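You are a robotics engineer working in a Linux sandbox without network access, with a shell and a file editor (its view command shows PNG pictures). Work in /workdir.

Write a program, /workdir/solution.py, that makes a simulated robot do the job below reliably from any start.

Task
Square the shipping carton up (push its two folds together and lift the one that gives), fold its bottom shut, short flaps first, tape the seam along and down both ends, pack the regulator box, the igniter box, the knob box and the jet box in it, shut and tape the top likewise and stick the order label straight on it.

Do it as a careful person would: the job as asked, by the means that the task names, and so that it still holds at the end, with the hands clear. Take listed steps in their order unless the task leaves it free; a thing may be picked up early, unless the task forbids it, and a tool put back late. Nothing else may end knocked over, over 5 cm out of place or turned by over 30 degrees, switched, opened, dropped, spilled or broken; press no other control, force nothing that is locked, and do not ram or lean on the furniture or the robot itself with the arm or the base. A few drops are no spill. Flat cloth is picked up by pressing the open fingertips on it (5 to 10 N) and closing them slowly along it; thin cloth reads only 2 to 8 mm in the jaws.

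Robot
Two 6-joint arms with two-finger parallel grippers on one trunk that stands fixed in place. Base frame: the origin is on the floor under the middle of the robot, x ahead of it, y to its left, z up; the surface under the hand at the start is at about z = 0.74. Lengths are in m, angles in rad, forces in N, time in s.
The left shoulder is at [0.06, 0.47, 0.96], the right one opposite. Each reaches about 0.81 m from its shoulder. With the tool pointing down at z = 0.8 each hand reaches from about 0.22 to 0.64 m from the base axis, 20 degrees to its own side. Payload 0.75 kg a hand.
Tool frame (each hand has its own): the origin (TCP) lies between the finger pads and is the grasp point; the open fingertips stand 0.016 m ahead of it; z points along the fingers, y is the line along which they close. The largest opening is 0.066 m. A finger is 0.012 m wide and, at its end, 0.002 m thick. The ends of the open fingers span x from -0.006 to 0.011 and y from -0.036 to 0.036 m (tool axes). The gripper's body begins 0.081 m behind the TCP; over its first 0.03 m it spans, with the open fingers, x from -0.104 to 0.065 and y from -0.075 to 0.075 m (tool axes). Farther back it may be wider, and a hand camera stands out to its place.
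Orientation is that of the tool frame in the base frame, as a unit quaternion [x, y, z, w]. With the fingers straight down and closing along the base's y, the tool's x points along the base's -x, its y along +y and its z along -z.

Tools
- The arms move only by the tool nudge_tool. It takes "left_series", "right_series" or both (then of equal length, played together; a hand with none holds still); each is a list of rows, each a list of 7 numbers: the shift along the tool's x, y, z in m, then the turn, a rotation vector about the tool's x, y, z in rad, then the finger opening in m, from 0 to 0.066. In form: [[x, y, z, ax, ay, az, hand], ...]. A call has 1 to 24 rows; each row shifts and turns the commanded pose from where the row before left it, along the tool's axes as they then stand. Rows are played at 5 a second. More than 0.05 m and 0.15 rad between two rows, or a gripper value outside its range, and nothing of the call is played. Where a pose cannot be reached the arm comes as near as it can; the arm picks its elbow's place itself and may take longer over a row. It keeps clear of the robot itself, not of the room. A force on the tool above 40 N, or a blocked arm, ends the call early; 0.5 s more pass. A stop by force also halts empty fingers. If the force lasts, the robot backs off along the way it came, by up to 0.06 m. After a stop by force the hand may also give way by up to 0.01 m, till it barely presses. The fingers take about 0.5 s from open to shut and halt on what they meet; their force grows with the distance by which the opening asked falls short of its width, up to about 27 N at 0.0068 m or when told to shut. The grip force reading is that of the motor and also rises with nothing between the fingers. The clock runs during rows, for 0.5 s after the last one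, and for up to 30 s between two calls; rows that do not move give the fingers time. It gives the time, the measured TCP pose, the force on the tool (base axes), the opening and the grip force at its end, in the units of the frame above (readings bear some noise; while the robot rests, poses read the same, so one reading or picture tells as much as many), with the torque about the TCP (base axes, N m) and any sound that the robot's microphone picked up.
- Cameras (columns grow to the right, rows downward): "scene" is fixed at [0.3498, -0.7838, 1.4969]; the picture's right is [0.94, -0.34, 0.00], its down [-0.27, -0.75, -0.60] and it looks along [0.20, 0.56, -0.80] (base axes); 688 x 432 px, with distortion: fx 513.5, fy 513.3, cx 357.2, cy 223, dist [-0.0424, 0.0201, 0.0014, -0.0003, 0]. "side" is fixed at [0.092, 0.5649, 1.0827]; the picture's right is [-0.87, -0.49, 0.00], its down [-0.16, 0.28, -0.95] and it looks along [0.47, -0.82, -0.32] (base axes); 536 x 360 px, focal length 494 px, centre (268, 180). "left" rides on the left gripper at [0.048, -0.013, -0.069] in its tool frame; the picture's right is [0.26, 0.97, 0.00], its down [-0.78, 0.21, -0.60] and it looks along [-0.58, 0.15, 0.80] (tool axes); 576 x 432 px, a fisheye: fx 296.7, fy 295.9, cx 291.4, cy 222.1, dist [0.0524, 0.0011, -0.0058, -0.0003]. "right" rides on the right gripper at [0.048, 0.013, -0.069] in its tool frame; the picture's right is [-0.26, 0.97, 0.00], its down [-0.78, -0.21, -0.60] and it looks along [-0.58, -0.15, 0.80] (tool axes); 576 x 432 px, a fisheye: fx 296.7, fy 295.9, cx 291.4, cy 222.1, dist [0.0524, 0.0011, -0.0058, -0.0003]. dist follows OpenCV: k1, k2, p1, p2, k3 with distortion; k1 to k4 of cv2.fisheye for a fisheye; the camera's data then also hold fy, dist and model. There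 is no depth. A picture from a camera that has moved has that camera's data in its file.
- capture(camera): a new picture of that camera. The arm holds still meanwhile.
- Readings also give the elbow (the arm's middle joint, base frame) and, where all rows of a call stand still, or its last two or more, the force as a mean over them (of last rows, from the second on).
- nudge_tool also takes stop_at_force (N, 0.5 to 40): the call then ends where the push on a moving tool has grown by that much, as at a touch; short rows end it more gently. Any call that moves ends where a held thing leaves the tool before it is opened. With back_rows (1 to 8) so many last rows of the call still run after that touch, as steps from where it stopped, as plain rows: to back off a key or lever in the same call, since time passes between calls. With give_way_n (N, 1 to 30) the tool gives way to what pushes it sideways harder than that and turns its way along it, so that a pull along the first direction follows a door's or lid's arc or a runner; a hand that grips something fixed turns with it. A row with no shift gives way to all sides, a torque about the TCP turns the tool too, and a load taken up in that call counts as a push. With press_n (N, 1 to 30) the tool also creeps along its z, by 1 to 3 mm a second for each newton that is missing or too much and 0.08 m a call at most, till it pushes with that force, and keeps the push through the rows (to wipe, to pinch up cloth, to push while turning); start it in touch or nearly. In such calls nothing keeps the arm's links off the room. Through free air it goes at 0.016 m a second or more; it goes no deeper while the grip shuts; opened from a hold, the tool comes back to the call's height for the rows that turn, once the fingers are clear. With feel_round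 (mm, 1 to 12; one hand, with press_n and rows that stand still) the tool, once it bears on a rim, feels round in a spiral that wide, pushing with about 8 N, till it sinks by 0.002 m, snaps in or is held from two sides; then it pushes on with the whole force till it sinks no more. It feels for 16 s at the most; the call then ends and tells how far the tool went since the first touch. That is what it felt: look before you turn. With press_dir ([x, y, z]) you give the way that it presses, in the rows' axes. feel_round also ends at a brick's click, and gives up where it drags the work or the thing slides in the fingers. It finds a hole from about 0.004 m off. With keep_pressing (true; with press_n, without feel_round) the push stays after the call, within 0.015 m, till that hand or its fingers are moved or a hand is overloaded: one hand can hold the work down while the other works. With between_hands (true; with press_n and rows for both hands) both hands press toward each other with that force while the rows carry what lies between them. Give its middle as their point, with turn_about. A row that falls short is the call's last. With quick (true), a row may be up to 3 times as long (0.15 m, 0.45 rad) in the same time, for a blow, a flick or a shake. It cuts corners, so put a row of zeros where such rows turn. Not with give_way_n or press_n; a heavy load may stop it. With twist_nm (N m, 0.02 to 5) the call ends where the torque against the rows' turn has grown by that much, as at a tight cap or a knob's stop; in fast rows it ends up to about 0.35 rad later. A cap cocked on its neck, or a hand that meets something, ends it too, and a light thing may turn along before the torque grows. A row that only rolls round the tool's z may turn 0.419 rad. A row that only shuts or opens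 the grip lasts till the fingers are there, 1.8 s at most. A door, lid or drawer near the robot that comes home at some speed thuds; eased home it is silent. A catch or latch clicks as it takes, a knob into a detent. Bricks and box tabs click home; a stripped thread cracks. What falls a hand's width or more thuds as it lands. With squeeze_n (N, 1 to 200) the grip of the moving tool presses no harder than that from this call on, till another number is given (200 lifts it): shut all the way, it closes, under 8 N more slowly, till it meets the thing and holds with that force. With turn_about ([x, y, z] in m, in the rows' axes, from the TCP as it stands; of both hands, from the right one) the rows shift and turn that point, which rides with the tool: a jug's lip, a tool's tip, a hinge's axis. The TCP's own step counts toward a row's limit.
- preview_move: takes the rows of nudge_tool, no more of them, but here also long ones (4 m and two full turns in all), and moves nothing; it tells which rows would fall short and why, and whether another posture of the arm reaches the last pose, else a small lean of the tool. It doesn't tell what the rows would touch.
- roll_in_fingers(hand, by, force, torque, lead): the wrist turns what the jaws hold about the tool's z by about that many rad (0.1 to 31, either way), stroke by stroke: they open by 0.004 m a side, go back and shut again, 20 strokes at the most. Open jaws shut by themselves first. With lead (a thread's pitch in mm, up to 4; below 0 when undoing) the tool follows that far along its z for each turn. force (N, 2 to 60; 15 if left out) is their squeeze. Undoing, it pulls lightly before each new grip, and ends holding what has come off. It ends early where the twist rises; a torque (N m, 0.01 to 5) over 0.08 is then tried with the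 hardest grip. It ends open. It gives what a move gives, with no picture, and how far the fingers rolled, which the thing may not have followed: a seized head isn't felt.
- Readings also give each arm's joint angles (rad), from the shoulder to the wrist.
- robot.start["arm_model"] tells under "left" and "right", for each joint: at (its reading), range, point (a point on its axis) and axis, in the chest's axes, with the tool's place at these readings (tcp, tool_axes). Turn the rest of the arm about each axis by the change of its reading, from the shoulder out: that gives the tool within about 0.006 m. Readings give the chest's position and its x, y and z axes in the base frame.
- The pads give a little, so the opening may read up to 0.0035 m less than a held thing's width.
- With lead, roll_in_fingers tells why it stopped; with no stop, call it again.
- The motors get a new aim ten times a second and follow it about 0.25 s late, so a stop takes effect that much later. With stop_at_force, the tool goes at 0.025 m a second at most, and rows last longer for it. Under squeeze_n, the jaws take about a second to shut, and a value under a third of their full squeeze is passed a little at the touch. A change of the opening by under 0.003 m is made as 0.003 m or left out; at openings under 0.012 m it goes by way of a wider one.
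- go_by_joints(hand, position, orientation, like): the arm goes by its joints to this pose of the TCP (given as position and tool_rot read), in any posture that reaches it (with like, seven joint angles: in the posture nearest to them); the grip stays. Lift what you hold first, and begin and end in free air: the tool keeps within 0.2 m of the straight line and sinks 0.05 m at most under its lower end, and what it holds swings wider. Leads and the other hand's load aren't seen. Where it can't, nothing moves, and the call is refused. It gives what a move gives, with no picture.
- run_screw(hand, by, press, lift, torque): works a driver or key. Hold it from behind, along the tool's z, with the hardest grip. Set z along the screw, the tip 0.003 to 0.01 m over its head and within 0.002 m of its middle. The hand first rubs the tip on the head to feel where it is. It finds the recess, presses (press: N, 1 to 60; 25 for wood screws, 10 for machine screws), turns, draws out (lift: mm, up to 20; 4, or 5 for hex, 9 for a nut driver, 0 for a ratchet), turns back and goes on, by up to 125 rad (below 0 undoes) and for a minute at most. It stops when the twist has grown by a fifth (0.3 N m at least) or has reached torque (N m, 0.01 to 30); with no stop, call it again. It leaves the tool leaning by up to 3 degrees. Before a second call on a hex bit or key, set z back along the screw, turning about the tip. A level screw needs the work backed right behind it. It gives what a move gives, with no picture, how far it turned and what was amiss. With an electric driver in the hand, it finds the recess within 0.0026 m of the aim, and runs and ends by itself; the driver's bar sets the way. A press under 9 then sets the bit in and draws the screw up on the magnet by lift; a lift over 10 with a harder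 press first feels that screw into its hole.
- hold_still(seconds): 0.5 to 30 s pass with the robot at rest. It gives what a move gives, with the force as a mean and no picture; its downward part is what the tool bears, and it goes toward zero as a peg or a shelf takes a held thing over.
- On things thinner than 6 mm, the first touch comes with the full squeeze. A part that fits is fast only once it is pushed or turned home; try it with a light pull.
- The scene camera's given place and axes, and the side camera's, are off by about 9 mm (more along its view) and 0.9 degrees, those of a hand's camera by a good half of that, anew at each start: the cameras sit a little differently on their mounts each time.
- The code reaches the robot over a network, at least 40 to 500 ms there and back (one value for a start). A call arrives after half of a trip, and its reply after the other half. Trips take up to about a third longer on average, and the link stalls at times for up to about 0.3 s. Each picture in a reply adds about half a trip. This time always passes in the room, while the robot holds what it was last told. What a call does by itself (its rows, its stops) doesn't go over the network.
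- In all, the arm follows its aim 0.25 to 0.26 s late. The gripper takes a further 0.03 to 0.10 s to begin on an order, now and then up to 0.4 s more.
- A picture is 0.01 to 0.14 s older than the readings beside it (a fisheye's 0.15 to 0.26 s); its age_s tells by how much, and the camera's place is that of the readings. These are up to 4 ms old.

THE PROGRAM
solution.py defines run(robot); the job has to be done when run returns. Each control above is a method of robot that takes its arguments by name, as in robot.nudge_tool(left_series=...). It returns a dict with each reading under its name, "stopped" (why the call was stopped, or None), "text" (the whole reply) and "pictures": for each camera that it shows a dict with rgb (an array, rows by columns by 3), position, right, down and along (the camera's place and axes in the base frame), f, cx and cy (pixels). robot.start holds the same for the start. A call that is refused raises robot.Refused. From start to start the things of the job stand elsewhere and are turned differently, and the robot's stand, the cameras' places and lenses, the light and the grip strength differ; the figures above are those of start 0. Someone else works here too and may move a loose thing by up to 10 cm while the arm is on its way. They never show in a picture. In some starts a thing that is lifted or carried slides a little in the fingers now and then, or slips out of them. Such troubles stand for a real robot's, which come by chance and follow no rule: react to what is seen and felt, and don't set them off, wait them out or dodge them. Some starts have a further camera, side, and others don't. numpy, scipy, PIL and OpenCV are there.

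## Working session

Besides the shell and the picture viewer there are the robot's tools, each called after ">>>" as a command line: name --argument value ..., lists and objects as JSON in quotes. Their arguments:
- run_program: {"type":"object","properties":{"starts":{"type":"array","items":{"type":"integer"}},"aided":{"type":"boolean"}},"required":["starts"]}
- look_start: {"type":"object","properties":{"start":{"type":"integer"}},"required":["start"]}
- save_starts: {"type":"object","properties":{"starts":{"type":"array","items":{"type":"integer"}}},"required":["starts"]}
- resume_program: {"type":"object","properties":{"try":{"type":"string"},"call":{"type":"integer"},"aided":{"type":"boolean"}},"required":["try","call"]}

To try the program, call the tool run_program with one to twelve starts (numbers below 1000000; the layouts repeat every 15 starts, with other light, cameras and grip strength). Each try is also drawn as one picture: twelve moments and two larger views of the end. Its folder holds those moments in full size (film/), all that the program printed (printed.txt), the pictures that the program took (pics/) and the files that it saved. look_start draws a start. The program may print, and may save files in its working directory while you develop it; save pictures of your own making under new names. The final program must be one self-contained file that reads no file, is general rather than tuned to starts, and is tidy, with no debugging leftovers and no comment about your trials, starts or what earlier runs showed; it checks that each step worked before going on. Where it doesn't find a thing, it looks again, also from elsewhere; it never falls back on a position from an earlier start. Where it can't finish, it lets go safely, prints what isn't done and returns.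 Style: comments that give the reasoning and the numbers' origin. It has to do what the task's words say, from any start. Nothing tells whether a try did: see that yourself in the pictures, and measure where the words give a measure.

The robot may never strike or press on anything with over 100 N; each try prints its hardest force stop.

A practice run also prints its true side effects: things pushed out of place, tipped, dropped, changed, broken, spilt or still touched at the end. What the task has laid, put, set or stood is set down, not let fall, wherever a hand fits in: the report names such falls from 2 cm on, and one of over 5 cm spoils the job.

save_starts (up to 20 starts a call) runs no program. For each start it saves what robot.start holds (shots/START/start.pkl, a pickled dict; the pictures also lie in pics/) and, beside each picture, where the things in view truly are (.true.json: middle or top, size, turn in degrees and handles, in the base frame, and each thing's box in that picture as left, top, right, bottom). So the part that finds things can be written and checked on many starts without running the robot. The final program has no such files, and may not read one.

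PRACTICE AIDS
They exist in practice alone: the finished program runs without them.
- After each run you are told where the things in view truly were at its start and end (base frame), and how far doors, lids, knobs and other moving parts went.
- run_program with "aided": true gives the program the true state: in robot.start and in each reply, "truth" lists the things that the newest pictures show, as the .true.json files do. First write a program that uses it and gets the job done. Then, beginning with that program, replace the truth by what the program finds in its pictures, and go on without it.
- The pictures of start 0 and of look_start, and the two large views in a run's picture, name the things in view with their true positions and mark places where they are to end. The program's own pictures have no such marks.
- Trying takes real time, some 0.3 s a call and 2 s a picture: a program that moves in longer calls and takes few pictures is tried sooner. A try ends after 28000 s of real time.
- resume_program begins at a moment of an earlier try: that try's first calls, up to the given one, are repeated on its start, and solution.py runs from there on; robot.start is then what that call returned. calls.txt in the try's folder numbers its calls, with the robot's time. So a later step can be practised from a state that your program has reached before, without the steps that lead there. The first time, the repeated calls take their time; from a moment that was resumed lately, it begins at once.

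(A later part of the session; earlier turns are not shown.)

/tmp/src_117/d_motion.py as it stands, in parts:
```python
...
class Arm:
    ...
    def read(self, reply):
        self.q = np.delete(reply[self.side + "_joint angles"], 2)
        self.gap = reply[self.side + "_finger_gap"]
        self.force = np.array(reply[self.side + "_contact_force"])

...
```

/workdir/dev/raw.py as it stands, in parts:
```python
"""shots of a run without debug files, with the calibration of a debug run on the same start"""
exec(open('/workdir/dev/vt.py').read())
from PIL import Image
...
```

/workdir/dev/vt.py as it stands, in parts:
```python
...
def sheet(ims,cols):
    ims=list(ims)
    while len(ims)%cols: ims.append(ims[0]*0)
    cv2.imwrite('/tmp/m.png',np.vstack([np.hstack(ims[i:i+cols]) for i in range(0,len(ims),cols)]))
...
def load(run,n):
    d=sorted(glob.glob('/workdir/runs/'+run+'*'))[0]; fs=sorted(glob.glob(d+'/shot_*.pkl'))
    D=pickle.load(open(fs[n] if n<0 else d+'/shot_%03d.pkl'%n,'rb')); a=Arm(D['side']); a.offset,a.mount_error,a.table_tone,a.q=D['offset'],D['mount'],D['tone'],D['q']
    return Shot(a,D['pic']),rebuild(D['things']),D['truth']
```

```bash
cd /workdir; cat > /tmp/v.py <<'E'
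exec(open('/workdir/dev/vt.py').read())
ims=[]
for n in (81,82,83,84,85,86,88,89,92):
    s,th,T=load('121_start1034',n)
    im=cv2.resize(np.clip(s.rgb[...,::-1],0,255).astype(np.uint8),None,fx=0.75,fy=0.75,interpolation=cv2.INTER_AREA)
    cv2.putText(im,str(n),(5,20),0,0.7,(255,255,255),2)
    ims.append(im)
sheet(ims,3)
E
python3 /tmp/v.py; cat src/e_survey.py | sed -n 1,400p | grep -n "def examine" -A45
```

```text
160:def examine(rig, *guesses):
161-    """Look at the opened carton from both sides, and again from elsewhere if need be.
162-    Of some guesses at its state, the one that fits best is taken as the carton. Returns it and the shots."""
163-    middle = guesses[0].faces().mean((0, 1))
164-    for back, aside, height in ((0.1, 0.24, 0.27), (0.16, 0.2, 0.33), (0.02, 0.28, 0.3)):
165-        shots = [rig.view(arm, middle + [-back, aside * arm.sign, height], middle) for arm in rig.arms]
166-        scores = [locate(shots, guess) for guess in guesses]
167-        log("   scores", np.round(scores))  #D
168-        if max(scores):
169-            carton = guesses[np.argmax(scores)]
170-            rig.things["carton"] = refit_long_flaps(shots, carton) if isinstance(carton, Carton) else carton
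171-            log("   flaps", rig.things["carton"].pose[3:].round())  #D
172-            rig.state("truth")  #D
173-            return rig.things["carton"], shots
174-    raise Trouble("the carton is not to be made out")
175-
176-
```

View /tmp/m.png

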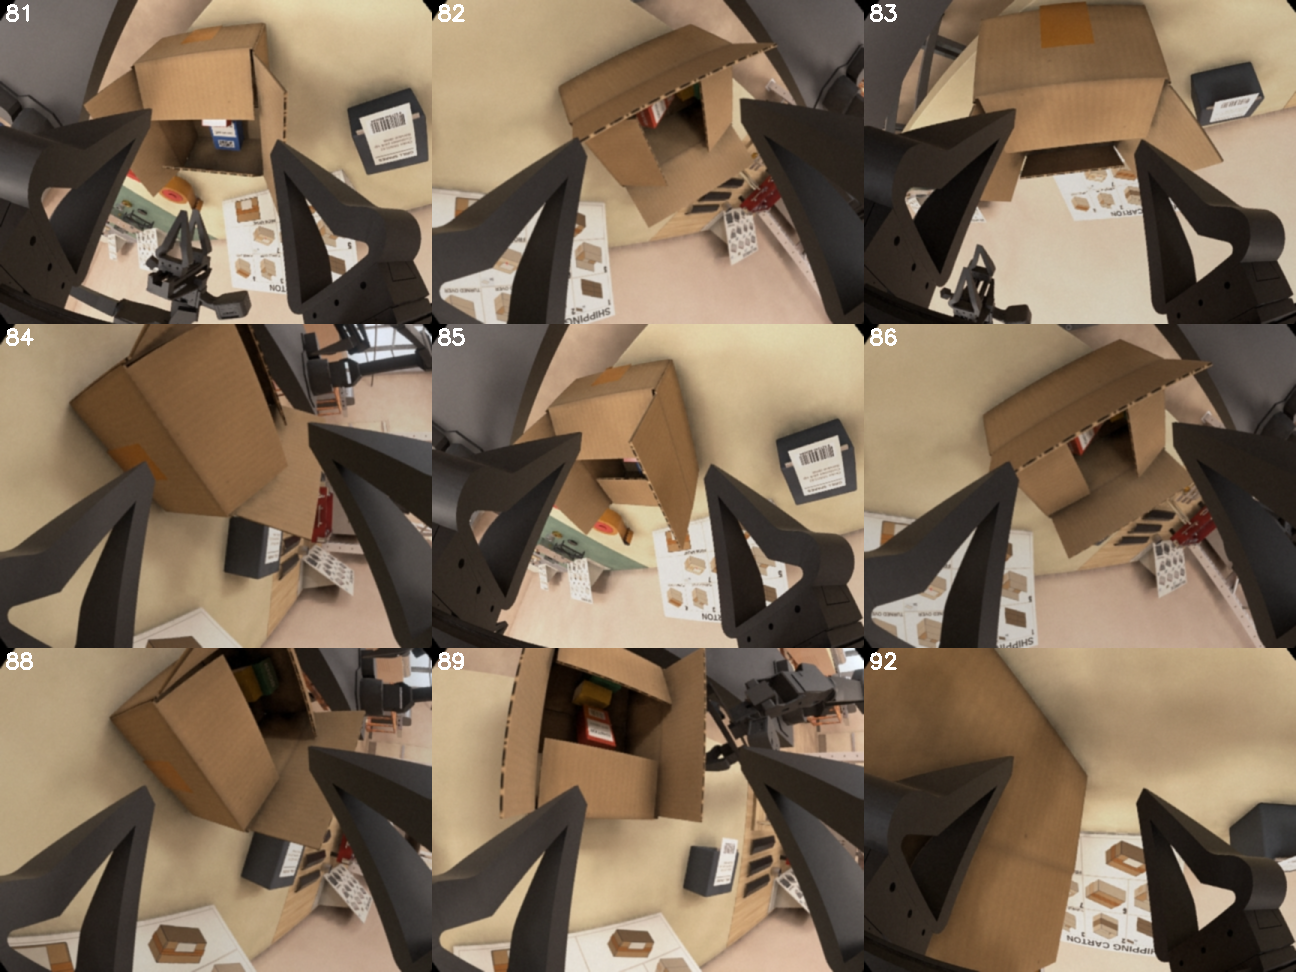

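```bash
cd /workdir; cat dev/all.py; cat dev/cfg; dev/cfg "('121',15)" 16 dev/all.py; echo ok
```

```text
_debug = Rig.debug  #D
def debug2(s, r):  #D
    old = dict(s.truth); _debug(s, r); out = []  #D
    for k, v in s.now.items():  #D
        o = old.get(k)  #D
        if not o: continue  #D
        if "now" in v:  #D
            if abs(v["now"] - o["now"]) > 6: out.append(f"{''.join(w[0] for w in k.split())} {o['now']:.0f}>{v['now']:.0f}")  #D
        elif "centre" in v and "inside" not in k and ("gun" not in k or not s.right.held) and "rack" not in k and "nut" not in k and (np.linalg.norm(np.subtract(v["centre"], o["centre"])) > 0.004): out.append(f"{k} {(np.subtract(v['centre'], o['centre']) * 1000).round()} {wrap(v['yaw'] - o['yaw']):.0f}")  #D
    if out: log("      ~", round(s.clock), "; ".join(out))  #D
Rig.debug = debug2  #D
from scipy.optimize import least_squares  #D
def gshow(rig, tag=''):  #D
    T = rig.truth; g = rig.now.get('red tape gun')
    if not g or 'left wall' not in T: return log('   gun unseen', tag)
    GG = getattr(rig,'held',None) or GUN_GRIP; R0 = rig.right.pose[1] @ GG[1].T; c = np.array(g['centre']); hv = np.array(g['handles'][0]) - c
    def res(w):
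        M = rot(w) @ R0; return np.r_[(M @ [-0.0932, -0.0181, 0] - hv) * 1000, (np.degrees(np.arccos(M[2, 2])) - g['tilt']) * 2, (M[:, 1] - R0[:, 1]) * 30]
    M = rot(least_squares(res, np.zeros(3)).x) @ R0
    a, b = np.array(T['left wall']['centre']), np.array(T['right wall']['centre']); t = unit(level(a - b)); ca = rig.things['carton']
    t = t * np.sign(t @ ca.t); P = c + M @ ROLLER - level((a + b) / 2, ca.at()[2]); v = -left_of(t)
    P2 = rig.right.pose[0] + R0 @ (ROLLER - GG[0]) - ca.at()
    log('   gun', tag, 'roller', (np.array([P @ t, P @ v, P[2]]) * 1000).round(), 'believed', (np.array([P2 @ ca.t, P2 @ ca.v, P2[2]]) * 1000).round(), 'lean', round(np.degrees(np.arctan2(-M[:, 0] @ t, -M[2, 0]))), 'tilt', round(-np.degrees(M[2,2]),1), 'yaw', round(np.degrees(M[:,2] @ t),1), 'twist', np.degrees(rotvec(R0.T @ M)).round(), 'F', rig.right.force.round())
_state = Rig.state
def state2(s, tag=''):
    _state(s, tag)
    if s.right.grip == 0 and s.right.gap > 0.012: gshow(s)
Rig.state = state2
#!/bin/bash
# cfg RESUME LAST [extra files]
cd /workdir; echo "RESUME, LAST = $1, $2  #D" > /tmp/cfg.py; shift; shift; dev/build /tmp/cfg.py "$@"
ok
```

>>> resume_program --try "121_start1034" --call 495 --aided true

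```text
start 1034: the program ran to its end; ended at 1736 s after 258 calls; force stops 2, the hardest at 46 N; side effects: none; picture: runs/122_start1034/film.png
truly, at the start (base frame, m): shipping carton middle [0.428, -0.145, 0.742], turned -71.0 degrees; regulator box middle [0.356, 0.224, 0.759], turned 67.0 degrees; shipping carton inside top [0.386, -0.159, 0.828], turned -71.0 degrees; igniter box middle [0.318, 0.096, 0.755], turned 166.0 degrees; knob box middle [0.45, 0.053, 0.759], turned -161.0 degrees; jet box middle [0.475, 0.161, 0.753], turned -37.0 degrees; order label middle [0.576, 0.143, 0.815], turned -98.0 degrees; shipping carton front bottom flap middle [0.339, -0.175, 0.742], turned to 0.0 degrees (shut 90.0, open 0.0); shipping carton left bottom flap middle [0.331, -0.14, 0.749], turned to 0.0 degrees (shut 90.0, open 0.0); shipping carton left wall middle [0.417, -0.112, 0.749], turned to 2.0 degrees (shut 90.0, open 0.0); shipping carton back bottom flap middle [0.394, -0.336, 0.752], turned to 0.0 degrees (shut 90.0, open 0.0); shipping carton back wall middle [0.483, -0.306, 0.752], turned to 178.0 degrees (shut 90.0, open 0.0); shipping carton right bottom flap middle [0.409, -0.368, 0.745], turned to -0.0 degrees (shut 90.0, open 0.0); shipping carton left top flap middle [0.502, -0.083, 0.749], turned to 0.0 degrees (shut 90.0, open 0.0); shipping carton front top flap middle [0.517, -0.115, 0.742], turned to 0.0 degrees (shut 90.0, open 0.0); shipping carton back top flap middle [0.571, -0.275, 0.752], turned to 0.0 degrees (shut 90.0, open 0.0)
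truly, at the end (base frame, m): shipping carton middle [0.354, -0.118, 0.792], turned -1.0 degrees; regulator box middle [0.423, -0.201, 0.766], turned 84.0 degrees; shipping carton inside top [0.352, -0.205, 0.748], turned -1.0 degrees; igniter box middle [0.343, -0.198, 0.78], turned -96.0 degrees; knob box middle [0.25, -0.194, 0.773], turned 85.0 degrees; jet box middle [0.282, -0.201, 0.767], turned -1.0 degrees; order label middle [0.576, 0.143, 0.815], turned -98.0 degrees; shipping carton back top flap middle [0.343, -0.305, 0.884], turned to -18.9 degrees (shut 90.0, open 0.0); rack post middle [0.489, 0.493, 0.806], turned -90.0 degrees; rack post middle [0.489, 0.443, 0.806], turned -90.0 degrees
truly, parts that move: shipping carton front bottom flap turns from 90 (shut) to 0 (open) degrees: 0 at the start, -2.3 to 90.4 on the way, 90 at the end; shipping carton left bottom flap turns from 90 (shut) to 0 (open) degrees: 0 at the start, 0 to 156.9 on the way, 89.7 at the end; shipping carton left wall turns from 90 (shut) to 0 (open) degrees: 2 at the start, 2 to 135 on the way, 92.1 at the end; shipping carton back bottom flap turns from 90 (shut) to 0 (open) degrees: 0 at the start, -2.6 to 90.4 on the way, 90 at the end; shipping carton back wall turns from 90 (shut) to 0 (open) degrees: 178 at the start, 45 to 178 on the way, 87.9 at the end; shipping carton right bottom flap turns from 90 (shut) to 0 (open) degrees: -0 at the start, -0 to 158.1 on the way, 89.7 at the end; shipping carton left top flap turns from 90 (shut) to 0 (open) degrees: 0 at the start, -1.5 to 114.2 on the way, 68.2 at the end; shipping carton front top flap turns from 90 (shut) to 0 (open) degrees: 0 at the start, -56.3 to 13.8 on the way, 3.4 at the end
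Mishap in 'shut and tape the top': stopped in row 5 (right hand): the force on the tool passed its limit at 46 N (the readings are from after the stop); the commanded pose is now the measured one
again: shut and tape the top
Mishap in 'shut and tape the top': the gun is not over the seam
again: shut and tape the top
Mishap in 'shut and tape the top': the right hand cannot reach
again: shut and tape the top
Mishap in 'shut and tape the top': the right hand cannot reach
again: shut and tape the top
Mishap in 'shut and tape the top': the right hand cannot reach
again: shut and tape the top
Mishap in 'shut and tape the top': the right hand cannot reach
again: shut and tape the top
Mishap in 'shut and tape the top': the right hand cannot reach
again: shut and tape the top
Mishap in 'shut and tape the top': the right hand cannot reach
again: shut and tape the top
Gave up: it did not work in 8 attempts. Not done: shut and tape the top; stick the label on; put the tape gun back
```

```bash
cd /workdir; RUN=122_start1034 dev/lg | head -130 | cut -c1-260; grep -n "def seal" -B1 -A3 src/h_tape.py | head; grep -n "Carton" src/c_models.py; sed -n '/^class Carton/,/^class Gun/p' src/c_models.py
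```

```text
STEP 16 shut and tape the top
travel right [0.4 0.6 1.1 0.8 1.7 -2] [0 0 0] 0.046
1163 r [0.417 -0.169 0.975] miss [0 -2 -2] [0 0 0] F [10 4 0] g 0.0
1165 r [0.418 -0.167 0.918] miss [1 0 1] [0 0 0] F [2 1 4] g 0.0
1169 r [0.414 -0.161 0.825] miss [-3 6 8] [0 0 0] F [0 -1 13] g 0.0
 >> [0.436, -0.005, 0.792] -39.0 90 bbf=90 btf=-23 fbf=90 ftf=-27 lbf=90 ltf=68 lw=88 rbf=90
travel left [0.8 0.4 1.5 0.1 0.6 -0.1] [0 -0.1 0] 0.01
1172 l [0.447 0.047 0.97] miss [0 1 -1] [-1 0 0] F [-6 6 -2] g 0.0
1174 l [0.445 0.045 0.912] miss [-2 -1 1] [0 0 0] F [0 -1 3] g 0.0
1175 l [0.448 0.048 0.91] miss [1 2 -1] [0 0 0] F [0 0 2] g 0.0
 ~ 1181 carton [-3 -10 1] 4; igniter box [-3 -9 0] -1; knob box [-9 -16 0] -1; jet box [-9 -16 0] -22; ftf -27>13
 ~ 1184 carton [-6 -3 -1] 2; regulator box [-2 -4 0] 2; igniter box [-4 -5 0] 2; knob box [-5 -8 0] 2; jet box [-5 -7 0] 29
1184 l [0.419 -0.018 0.9] miss [36 15 51] [-2 -3 3] F [2 1 -1] g 0.0 stopped in row 11 (left hand): the force on the tool passed its limit at 41 N (the reading
stopped in row 11 (left hand): the force on the tool passed its limit at 41 N (the readings are from after the stop); the commanded pose is now the measured one [array([0.99, 0.55, 1.49, -0.22, 0.38, 
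1184 l [0.419 -0.018 0.9] miss [0 0 0] [0 0 0] F [2 1 -1] g 0.0 stopped in row 11 (left hand): the force on the tool passed its limit at 41 N (the reading
 >> 98 [0.427, -0.018, 0.792] -33.0 90 bbf=90 btf=-22 fbf=90 ftf=11 lbf=90 ltf=69 lw=92 rbf=90
1187 r [0.45 -0.194 0.927] miss [0 1 -1] [0 0 -1] F [-2 0 -3] g 0.0
travel right [0.4 0.1 1.8 0.7 1.4 -2.2] [0 0 0] 0.005
1189 r [0.342 -0.221 0.974] miss [0 0 1] [0 0 0] F [8 2 0] g 0.0
1191 r [0.345 -0.217 0.94] miss [3 4 26] [3 -1 0] F [-1 -1 3] g 0.0 stopped in row 5 (right hand): the force on the tool passed its limit at 46 N (the reading
stopped in row 5 (right hand): the force on the tool passed its limit at 46 N (the readings are from after the stop); the commanded pose is now the measured one [array([0.38, 0.19, 1.88, 0.76, 1.24, -
MISHAP stopped in row 5 (right hand): the force on the tool passed its limit at 46 N (the readings are from after the stop); the commanded pose is now the measured one
jaws [('l', 19.2)]
 ~ 1194 btf -18>-11
jaws [('r', 19.6)]
1196 l [0.424 -0.013 0.913] miss [0 1 2] [0 0 0] F [0 3 -4] g 19.7
 ~ 1198 ftf 10>3
1198 l [0.403 0.012 0.962] miss [-1 0 1] [-1 0 0] F [4 -6 -1] g 20.0
1200 l [0.372 0.052 1.029] miss [0 -2 -1] [0 0 0] F [4 -7 0] g 20.0
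 ~ 1202 btf -11>-19
1202 r [0.342 -0.216 0.946] miss [-2 0 -4] [-1 0 0] F [-1 -1 -4] g 20.0
1204 r [0.358 -0.242 0.996] miss [-1 0 0] [0 0 0] F [-1 1 -4] g 20.0
1205 r [0.359 -0.242 1.031] miss [2 0 1] [0 0 0] F [0 0 -3] g 20.0
travel left [-0.1 -0.5 1.7 0 1.3 0] [0 0 0] 0.139
1210 l [0.361 0.493 1.198] miss [-2 4 -3] [-1 0 0] F [4 0 5] g 20.0
travel right [-0.1 -0.5 1.7 0 1.3 0] [0 0 0] 0.068
1215 r [0.365 -0.508 1.194] miss [0 -3 -3] [1 0 0] F [3 -1 3] g 20.0
travel left [0.9 0.1 1.7 0.2 1 -0.4] [0 0 0] 0.123
1219 l [0.317 0.101 1.007] miss [4 1 -6] [1 0 0] F [-5 6 -2] g 65.6
shot 85 left [0.9 0.11 1.66 0.15 1.05 -0.35]
travel right [0.4 -0.2 2 0.6 1.2 -0.6] [0 0 0] 0.054
1224 r [0.317 -0.258 1.012] miss [2 2 0] [-1 0 0] F [1 -1 3] g 65.8
shot 86 right [0.4 -0.18 2 0.56 1.21 -0.58]
 locate carton [0.74 183] [0.371 -0.094 147.375 88.478 93.532 90.238 93.051 90.039] moved [-8.256 -15.798 6.206]
 locate carton [0.54 151] [0.379 -0.078 141.168 92.815 50 90 50 90] moved [0 0 0]
 scores [118 0]
 flaps [88 2 91 -16 90]
 >> truth [0.425, -0.019, 0.792] -32.0 90 bbf=90 btf=-19 ftf=3 lbf=90 ltf=68 lw=92 rtf=88 rw=92
travel left [1.6 0.4 1.6 -0.8 1.1 0.8] [0 0 0] 0.006
1230 l [0.201 -0.005 0.926] miss [0 -1 1] [0 -1 0] F [0 8 0] g 65.6
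shot 87 left [1.56 0.43 1.56 -0.83 1.08 0.77]
travel right [0.2 0.8 1 0.8 1.8 -0.4] [0 0 0] 0.014
1234 r [0.488 -0.238 0.937] miss [-1 -2 -1] [0 0 0] F [-11 -3 0] g 65.8
shot 88 right [0.2 0.77 1.02 0.79 1.79 -0.42]
taped [0.2 0 0] False
AGAIN shut and tape the top
travel right [0.4 0.6 1.1 0.7 1.8 -2.1] [0 0 0] 0.03
1240 r [0.416 -0.176 0.977] miss [0 0 0] [0 0 0] F [11 4 1] g 0.0
1242 r [0.416 -0.175 0.919] miss [0 1 2] [0 0 0] F [3 0 2] g 0.0
1243 r [0.415 -0.175 0.916] miss [0 1 -1] [0 0 0] F [3 2 3] g 0.0
 ~ 1248 rtf 88>124
1248 r [0.415 -0.174 0.827] miss [0 1 10] [0 0 0] F [0 1 12] g 0.0
 >> [0.425, -0.019, 0.792] -32.0 90 bbf=90 btf=-19 fbf=90 ltf=68 lw=92 rbf=90 rtf=124 rw=92
travel left [1 0.4 1.4 -0.2 0.7 0.3] [0 -0.1 0] 0.01
1250 l [0.412 0.002 0.978] miss [1 0 -2] [0 1 0] F [-5 5 -1] g 0.0
1252 l [0.41 0.001 0.918] miss [-1 -2 -2] [0 0 0] F [1 -2 2] g 0.0
1253 l [0.411 0.004 0.919] miss [0 1 -1] [0 0 0] F [4 -7 -1] g 0.0
 ~ 1259 carton [-13 -9 1] 5; regulator box [-3 -7 0] 5; igniter box [-7 -13 0] 5; knob box [-12 -21 0] 5; jet box [-10 -19 0] -18; ftf 3>13
1262 l [0.411 -0.038 0.893] miss [36 14 44] [-3 -3 3] F [5 22 27] g 0.0
 >> 98 [0.411, -0.029, 0.792] -27.0 90 bbf=90 btf=-19 fbf=90 ftf=14 ltf=70 rbf=90 rtf=124 rw=92
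 ~ 1265 carton [-15 -12 0] 1; regulator box [-13 -11 0] 2; igniter box [-14 -13 0] 2; knob box [-13 -14 0] 2; jet box [-14 -14 0] 21; rtf 124>97
1265 r [0.449 -0.2 0.919] miss [-2 -1 0] [0 0 0] F [-3 -1 -3] g 0.0
travel right [0.4 0.2 1.7 0.7 1.4 -2.3] [0 0 0] 0.002
1267 r [0.349 -0.227 0.976] miss [1 2 0] [0 0 0] F [8 2 1] g 0.0
1269 r [0.348 -0.23 0.916] miss [0 -1 0] [0 0 0] F [1 1 3] g 0.0
 ~ 1277 rtf 88>95
1277 r [0.398 -0.154 0.851] miss [1 0 2] [0 0 0] F [2 1 3] g 0.0
 >> 98 [0.395, -0.042, 0.792] -26.0 90 bbf=90 btf=-24 fbf=90 ftf=13 ltf=70 rbf=90 rtf=95 rw=92
 ~ 1279 carton [-15 -17 0] 0; regulator box [-15 -17 0] 0; igniter box [-15 -16 0] 0; knob box [-15 -16 0] 0; jet box [-15 -15 0] -4
1279 l [0.387 -0.055 0.871] miss [18 6 21] [-2 -1 2] F [1 13 15] g 18.3
 ~ 1281 carton [-8 -12 0] 4; regulator box [-3 -10 0] 4; igniter box [-4 -14 0] 4; knob box [-7 -19 0] 3; jet box [-5 -17 0] 9
1281 l [0.383 -0.059 0.871] miss [20 9 19] [-2 0 2] F [0 19 13] g 38.3
 ~ 1282 carton [-14 -29 0] 13; regulator box [10 -18 0] 14; igniter box [4 -34 0] 15; knob box [-1 -53 0] 16; jet box [1 -48 0] 13
1282 l [0.367 -0.07 0.856] miss [12 8 3] [0 0 1] F [2 8 4] g 64.9
 ~ 1284 carton [-2 -15 0] 8; regulator box [9 -6 0] 7; igniter box [8 -17 0] 7; knob box [6 -29 0] 8; jet box [8 -25 0] 8
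1284 l [0.361 -0.079 0.854] miss [5 3 5] [0 0 1] F [-2 12 3] g 65.2
1286 r [0.427 -0.193 0.942] miss [0 -2 -2] [0 0 -1] F [-1 0 -5] g 0.0
1287 l [0.356 -0.078 0.846] miss [1 2 3] [0 0 0] F [3 -9 -2] g 65.8
 >> [0.355, -0.115, 0.792] -1.0 90 btf=-24 fbf=90 ftf=7 lbf=90 ltf=68 lw=92 rbf=90 rtf=92 rw=92
travel right [0.2 0.5 1.1 0.8 2 -0.2] [0 0 0] 0.047
1292 r [0.445 -0.28 1.033] miss [1 0 2] [0 0 0] F [-11 -2 -2] g 65.7
shot 89 right [0.16 0.54 1.08 0.76 2 -0.19]
 locate carton [0.38 43] [0.371 -0.094 147.272 88.342 90 90 90 90] moved [0 0 0]
1295 l [0.355 -0.076 0.83] miss [0 3 0] [1 0 0] F [0 5 4] g 65.6
travel right [-0.3 0.2 1.5 0.2 1.6 -0.1] [0 0 0] 0.137
1298 r [0.432 -0.536 0.979] miss [0 3 -5] [1 0 0] F [8 -2 1] g 65.7
shot 90 right [-0.26 0.22 1.56 0.18 1.55 -0.1]
 gun search [100 26 0 0] [0.492 -0.507 18.013] None
travel right [-0.4 0.1 2.2 1 0.5 1.7] [0 0 0] 0.044
1307 r [0.459 -0.535 0.888] miss [0 0 3] [0 0 0] F [6 -3 -3] g 49.7
shot 91 right [-0.36 0.08 2.23 0.99 0.46 1.73]
 locate tape gun [0.77 110] [0.489 -0.511 17.731] moved [-2.872 -3.788 -0.282]
1311 r [0.454 -0.538 0.814] miss [-2 0 -1] [0 0 0] F [1 0 3] g 49.7
1312 r [0.457 -0.539 0.815] miss [1 -1 0] [0 0 0] F [-4 2 3] g 49.7
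1314 r [0.456 -0.539 0.766] miss [0 0 1] [0 0 0] F [-4 2 4] g 49.7
jaws [('r', 21.9)]
1322 r [0.479 -0.53 0.907] miss [-1 0 -5] [0 0 0] F [-9 1 -6] g 21.8
1333 r [0.478 -0.531 0.986] miss [-2 -1 -7] [0 0 0] F [-5 4 -4] g 21.8
1334 l [0.354 -0.077 0.826] miss [-1 3 -5] [1 0 0] F [0 3 2] g 65.6
SAVED gun 122_start1034 call 567
1336 r [0.477 -0.531 1.053] miss [-1 0 -6] [0 1 0] F [0 0 -8] g 21.8
1341 r [0.533 -0.194 1.057] miss [2 -2 -2] [-2 -1 0] F [-8 -3 -6] g 21.8
1342 r [0.53 -0.191 1.056] miss [-1 1 -2] [0 0 0] F [10 2 -3] g 21.8
shot 92 left [1.23 0.8 1.25 -0.68 0.64 0.96]
1346 l [0.379 -0.036 0.93] miss [-2 1 -1] [1 0 0] F [4 -7 0] g 66.0
travel left [-0.1 -0.5 1.7 0 1.3 0] [0 0 0] 0.039
1351 l [0.366 0.494 1.195] miss [3 5 -7] [-2 0 0] F [5 0 4] g 66.0
1354 r [0.503 -0.235 1.174] miss [1 -2 -2] [0 0 -1] F [0 0 -9] g 21.8
1357 r [0.479 -0.532 1.173] miss [-1 -2 -1] [1 0 0] F [-6 4 -10] g 21.8
1370 r [0.487 -0.527 0.913] miss [7 3 1] [0 -1 0] F [1 1 -2] g 21.8
1376 r [0.451 -0.535 0.768] miss [1 2 3] [0 0 1] F [1 1 3] g 21.8
jaws [('r', 49.8)]
1380 r [0.424 -0.547 0.889] miss [2 -1 4] [0 0 0] F [0 0 -5] g 49.8
MISHAP the gun is not over the seam
jaws [('l', 66.0)]
jaws [('r', 65.8)]
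1384 l [0.365 0.495 1.202] miss [2 1 -2] [0 0 0] F [-4 -1 -5] g 66.0
1386 l [0.336 0.498 1.253] miss [0 0 1] [0 0 0] F [-3 -2 -6] g 66.0
1388 l [0.336 0.498 1.254] miss [0 0 0] [0 0 0] F [-3 -1 -6] g 66.0
1389 r [0.426 -0.549 0.903] miss [1 0 2] [0 0 0] F [0 1 -5] g 65.8
295-
296:def seal(rig):
297-    """Fold the long flaps and tape them. Whatever happens meanwhile, the gun goes back to its place."""
298-    (left, right), rig.strip_whole = rig.arms, False
299-    carton = realign(rig)
--
328-
329:def sealed(rig):
330-    """Whether one strip of tape is seen along the whole seam and 30 mm or more down both end walls."""
331-    carton = rig.things["carton"]
47:class Carton(Thing):
class Carton(Thing):
    """The squared carton: upright on its shut bottom, or bottom up on the edges of its top flaps.
    After place and heading, its pose holds the walls' angle and the folds of the four upper flaps.

    t runs along the seam toward the robot's left, v across it, away from the robot."""

    def __init__(self, upright, place, course, angle=90, flaps=(0, 0, 0, 0)):
        self.upright = upright
        super().__init__("carton", "card", self.sides, [*place[:2], course, angle, *flaps],
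                         TABLE + HINGE_LONG + (0.002 if upright else FLAP), detail=20)

    def sides(self, angle, *upper):
        return sleeve(angle, [90 * self.upright] * 4, upper)

    def solid(self):
        """Splayed flaps are measured to 12 degrees only, and a touch from above tips the empty carton over."""
        folds = self.pose[[4, 6]]
        wider = self.altered([4, 6], np.where(folds < -8, np.minimum(folds - 6, -32), folds))
        return np.concatenate([self.faces(), wider.faces()])

    @property
    def t(self):
        return heading(self.pose[2])

    @property
    def v(self):
        return -left_of(self.t)

    def at(self, along=0.0, across=0.0, up=0.0):
        """A point measured from the middle of the shut upper face."""
        return (self.centre + self.t * along - heading(self.pose[2] + self.pose[3]) * across
                + Z * (HINGE_LONG + 0.0025 + up))


# The goods: the colour of each box, and its length, width and height as it stands with its label up.
BOXES = {"regulator box": ("blue", (0.090, 0.055, 0.038)), "igniter box": ("red", (0.085, 0.045, 0.030)),
         "knob box": ("green", (0.052, 0.052, 0.038)), "jet box": ("yellow", (0.050, 0.040, 0.026))}


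class Box(Thing):
    """One of the boxes to pack. Its heading is that of its longer side; 'up' tells which of its measures is upright."""

    def __init__(self, name, up=2):
        colour, measures = BOXES[name]
        self.size = (*np.delete(measures, up), measures[up])
        self.symmetry = 90 if self.size[0] == self.size[1] else 180
        super().__init__(name, colour, self.sides, [0, 0, 0], swing=self.symmetry / 2)

    def sides(self):
        return cuboid(np.multiply(self.size, (-0.5, -0.5, 0)), np.multiply(self.size, (0.5, 0.5, 1)))


LABEL_HALF, LABEL_Z = np.array([0.057, 0.038]), TABLE + 0.075   # a 4.5 x 3 inch label, at the feeder's height


def label_shape():
    return np.array([[[i * LABEL_HALF[0], j * LABEL_HALF[1], 0] for i, j in ((-1, -1), (1, -1), (1, 1), (-1, 1))]])


# The label lies on a black feeder and sticks out of its front by 24 mm.
FEEDER = cuboid((-0.033, -0.06, TABLE - LABEL_Z), (0.085, 0.06, 0))

HUB = np.array([0.035, 0.011, 0])         # the middle of the tape gun's roll, which is 54 mm in radius
ROLLER = np.array([0.1415, -0.0505, 0])   # its pressing roller, 12 mm in radius


# How the gun can lie. For each roll about its length: how steeply it rises to the head, and how high its middle is.
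GUN_RESTS = {0: (0, 0.029), 180: (3.7, 0.027), -90: (22, 0.05), 90: (7, 0.045)}


class Gun(Thing):
```

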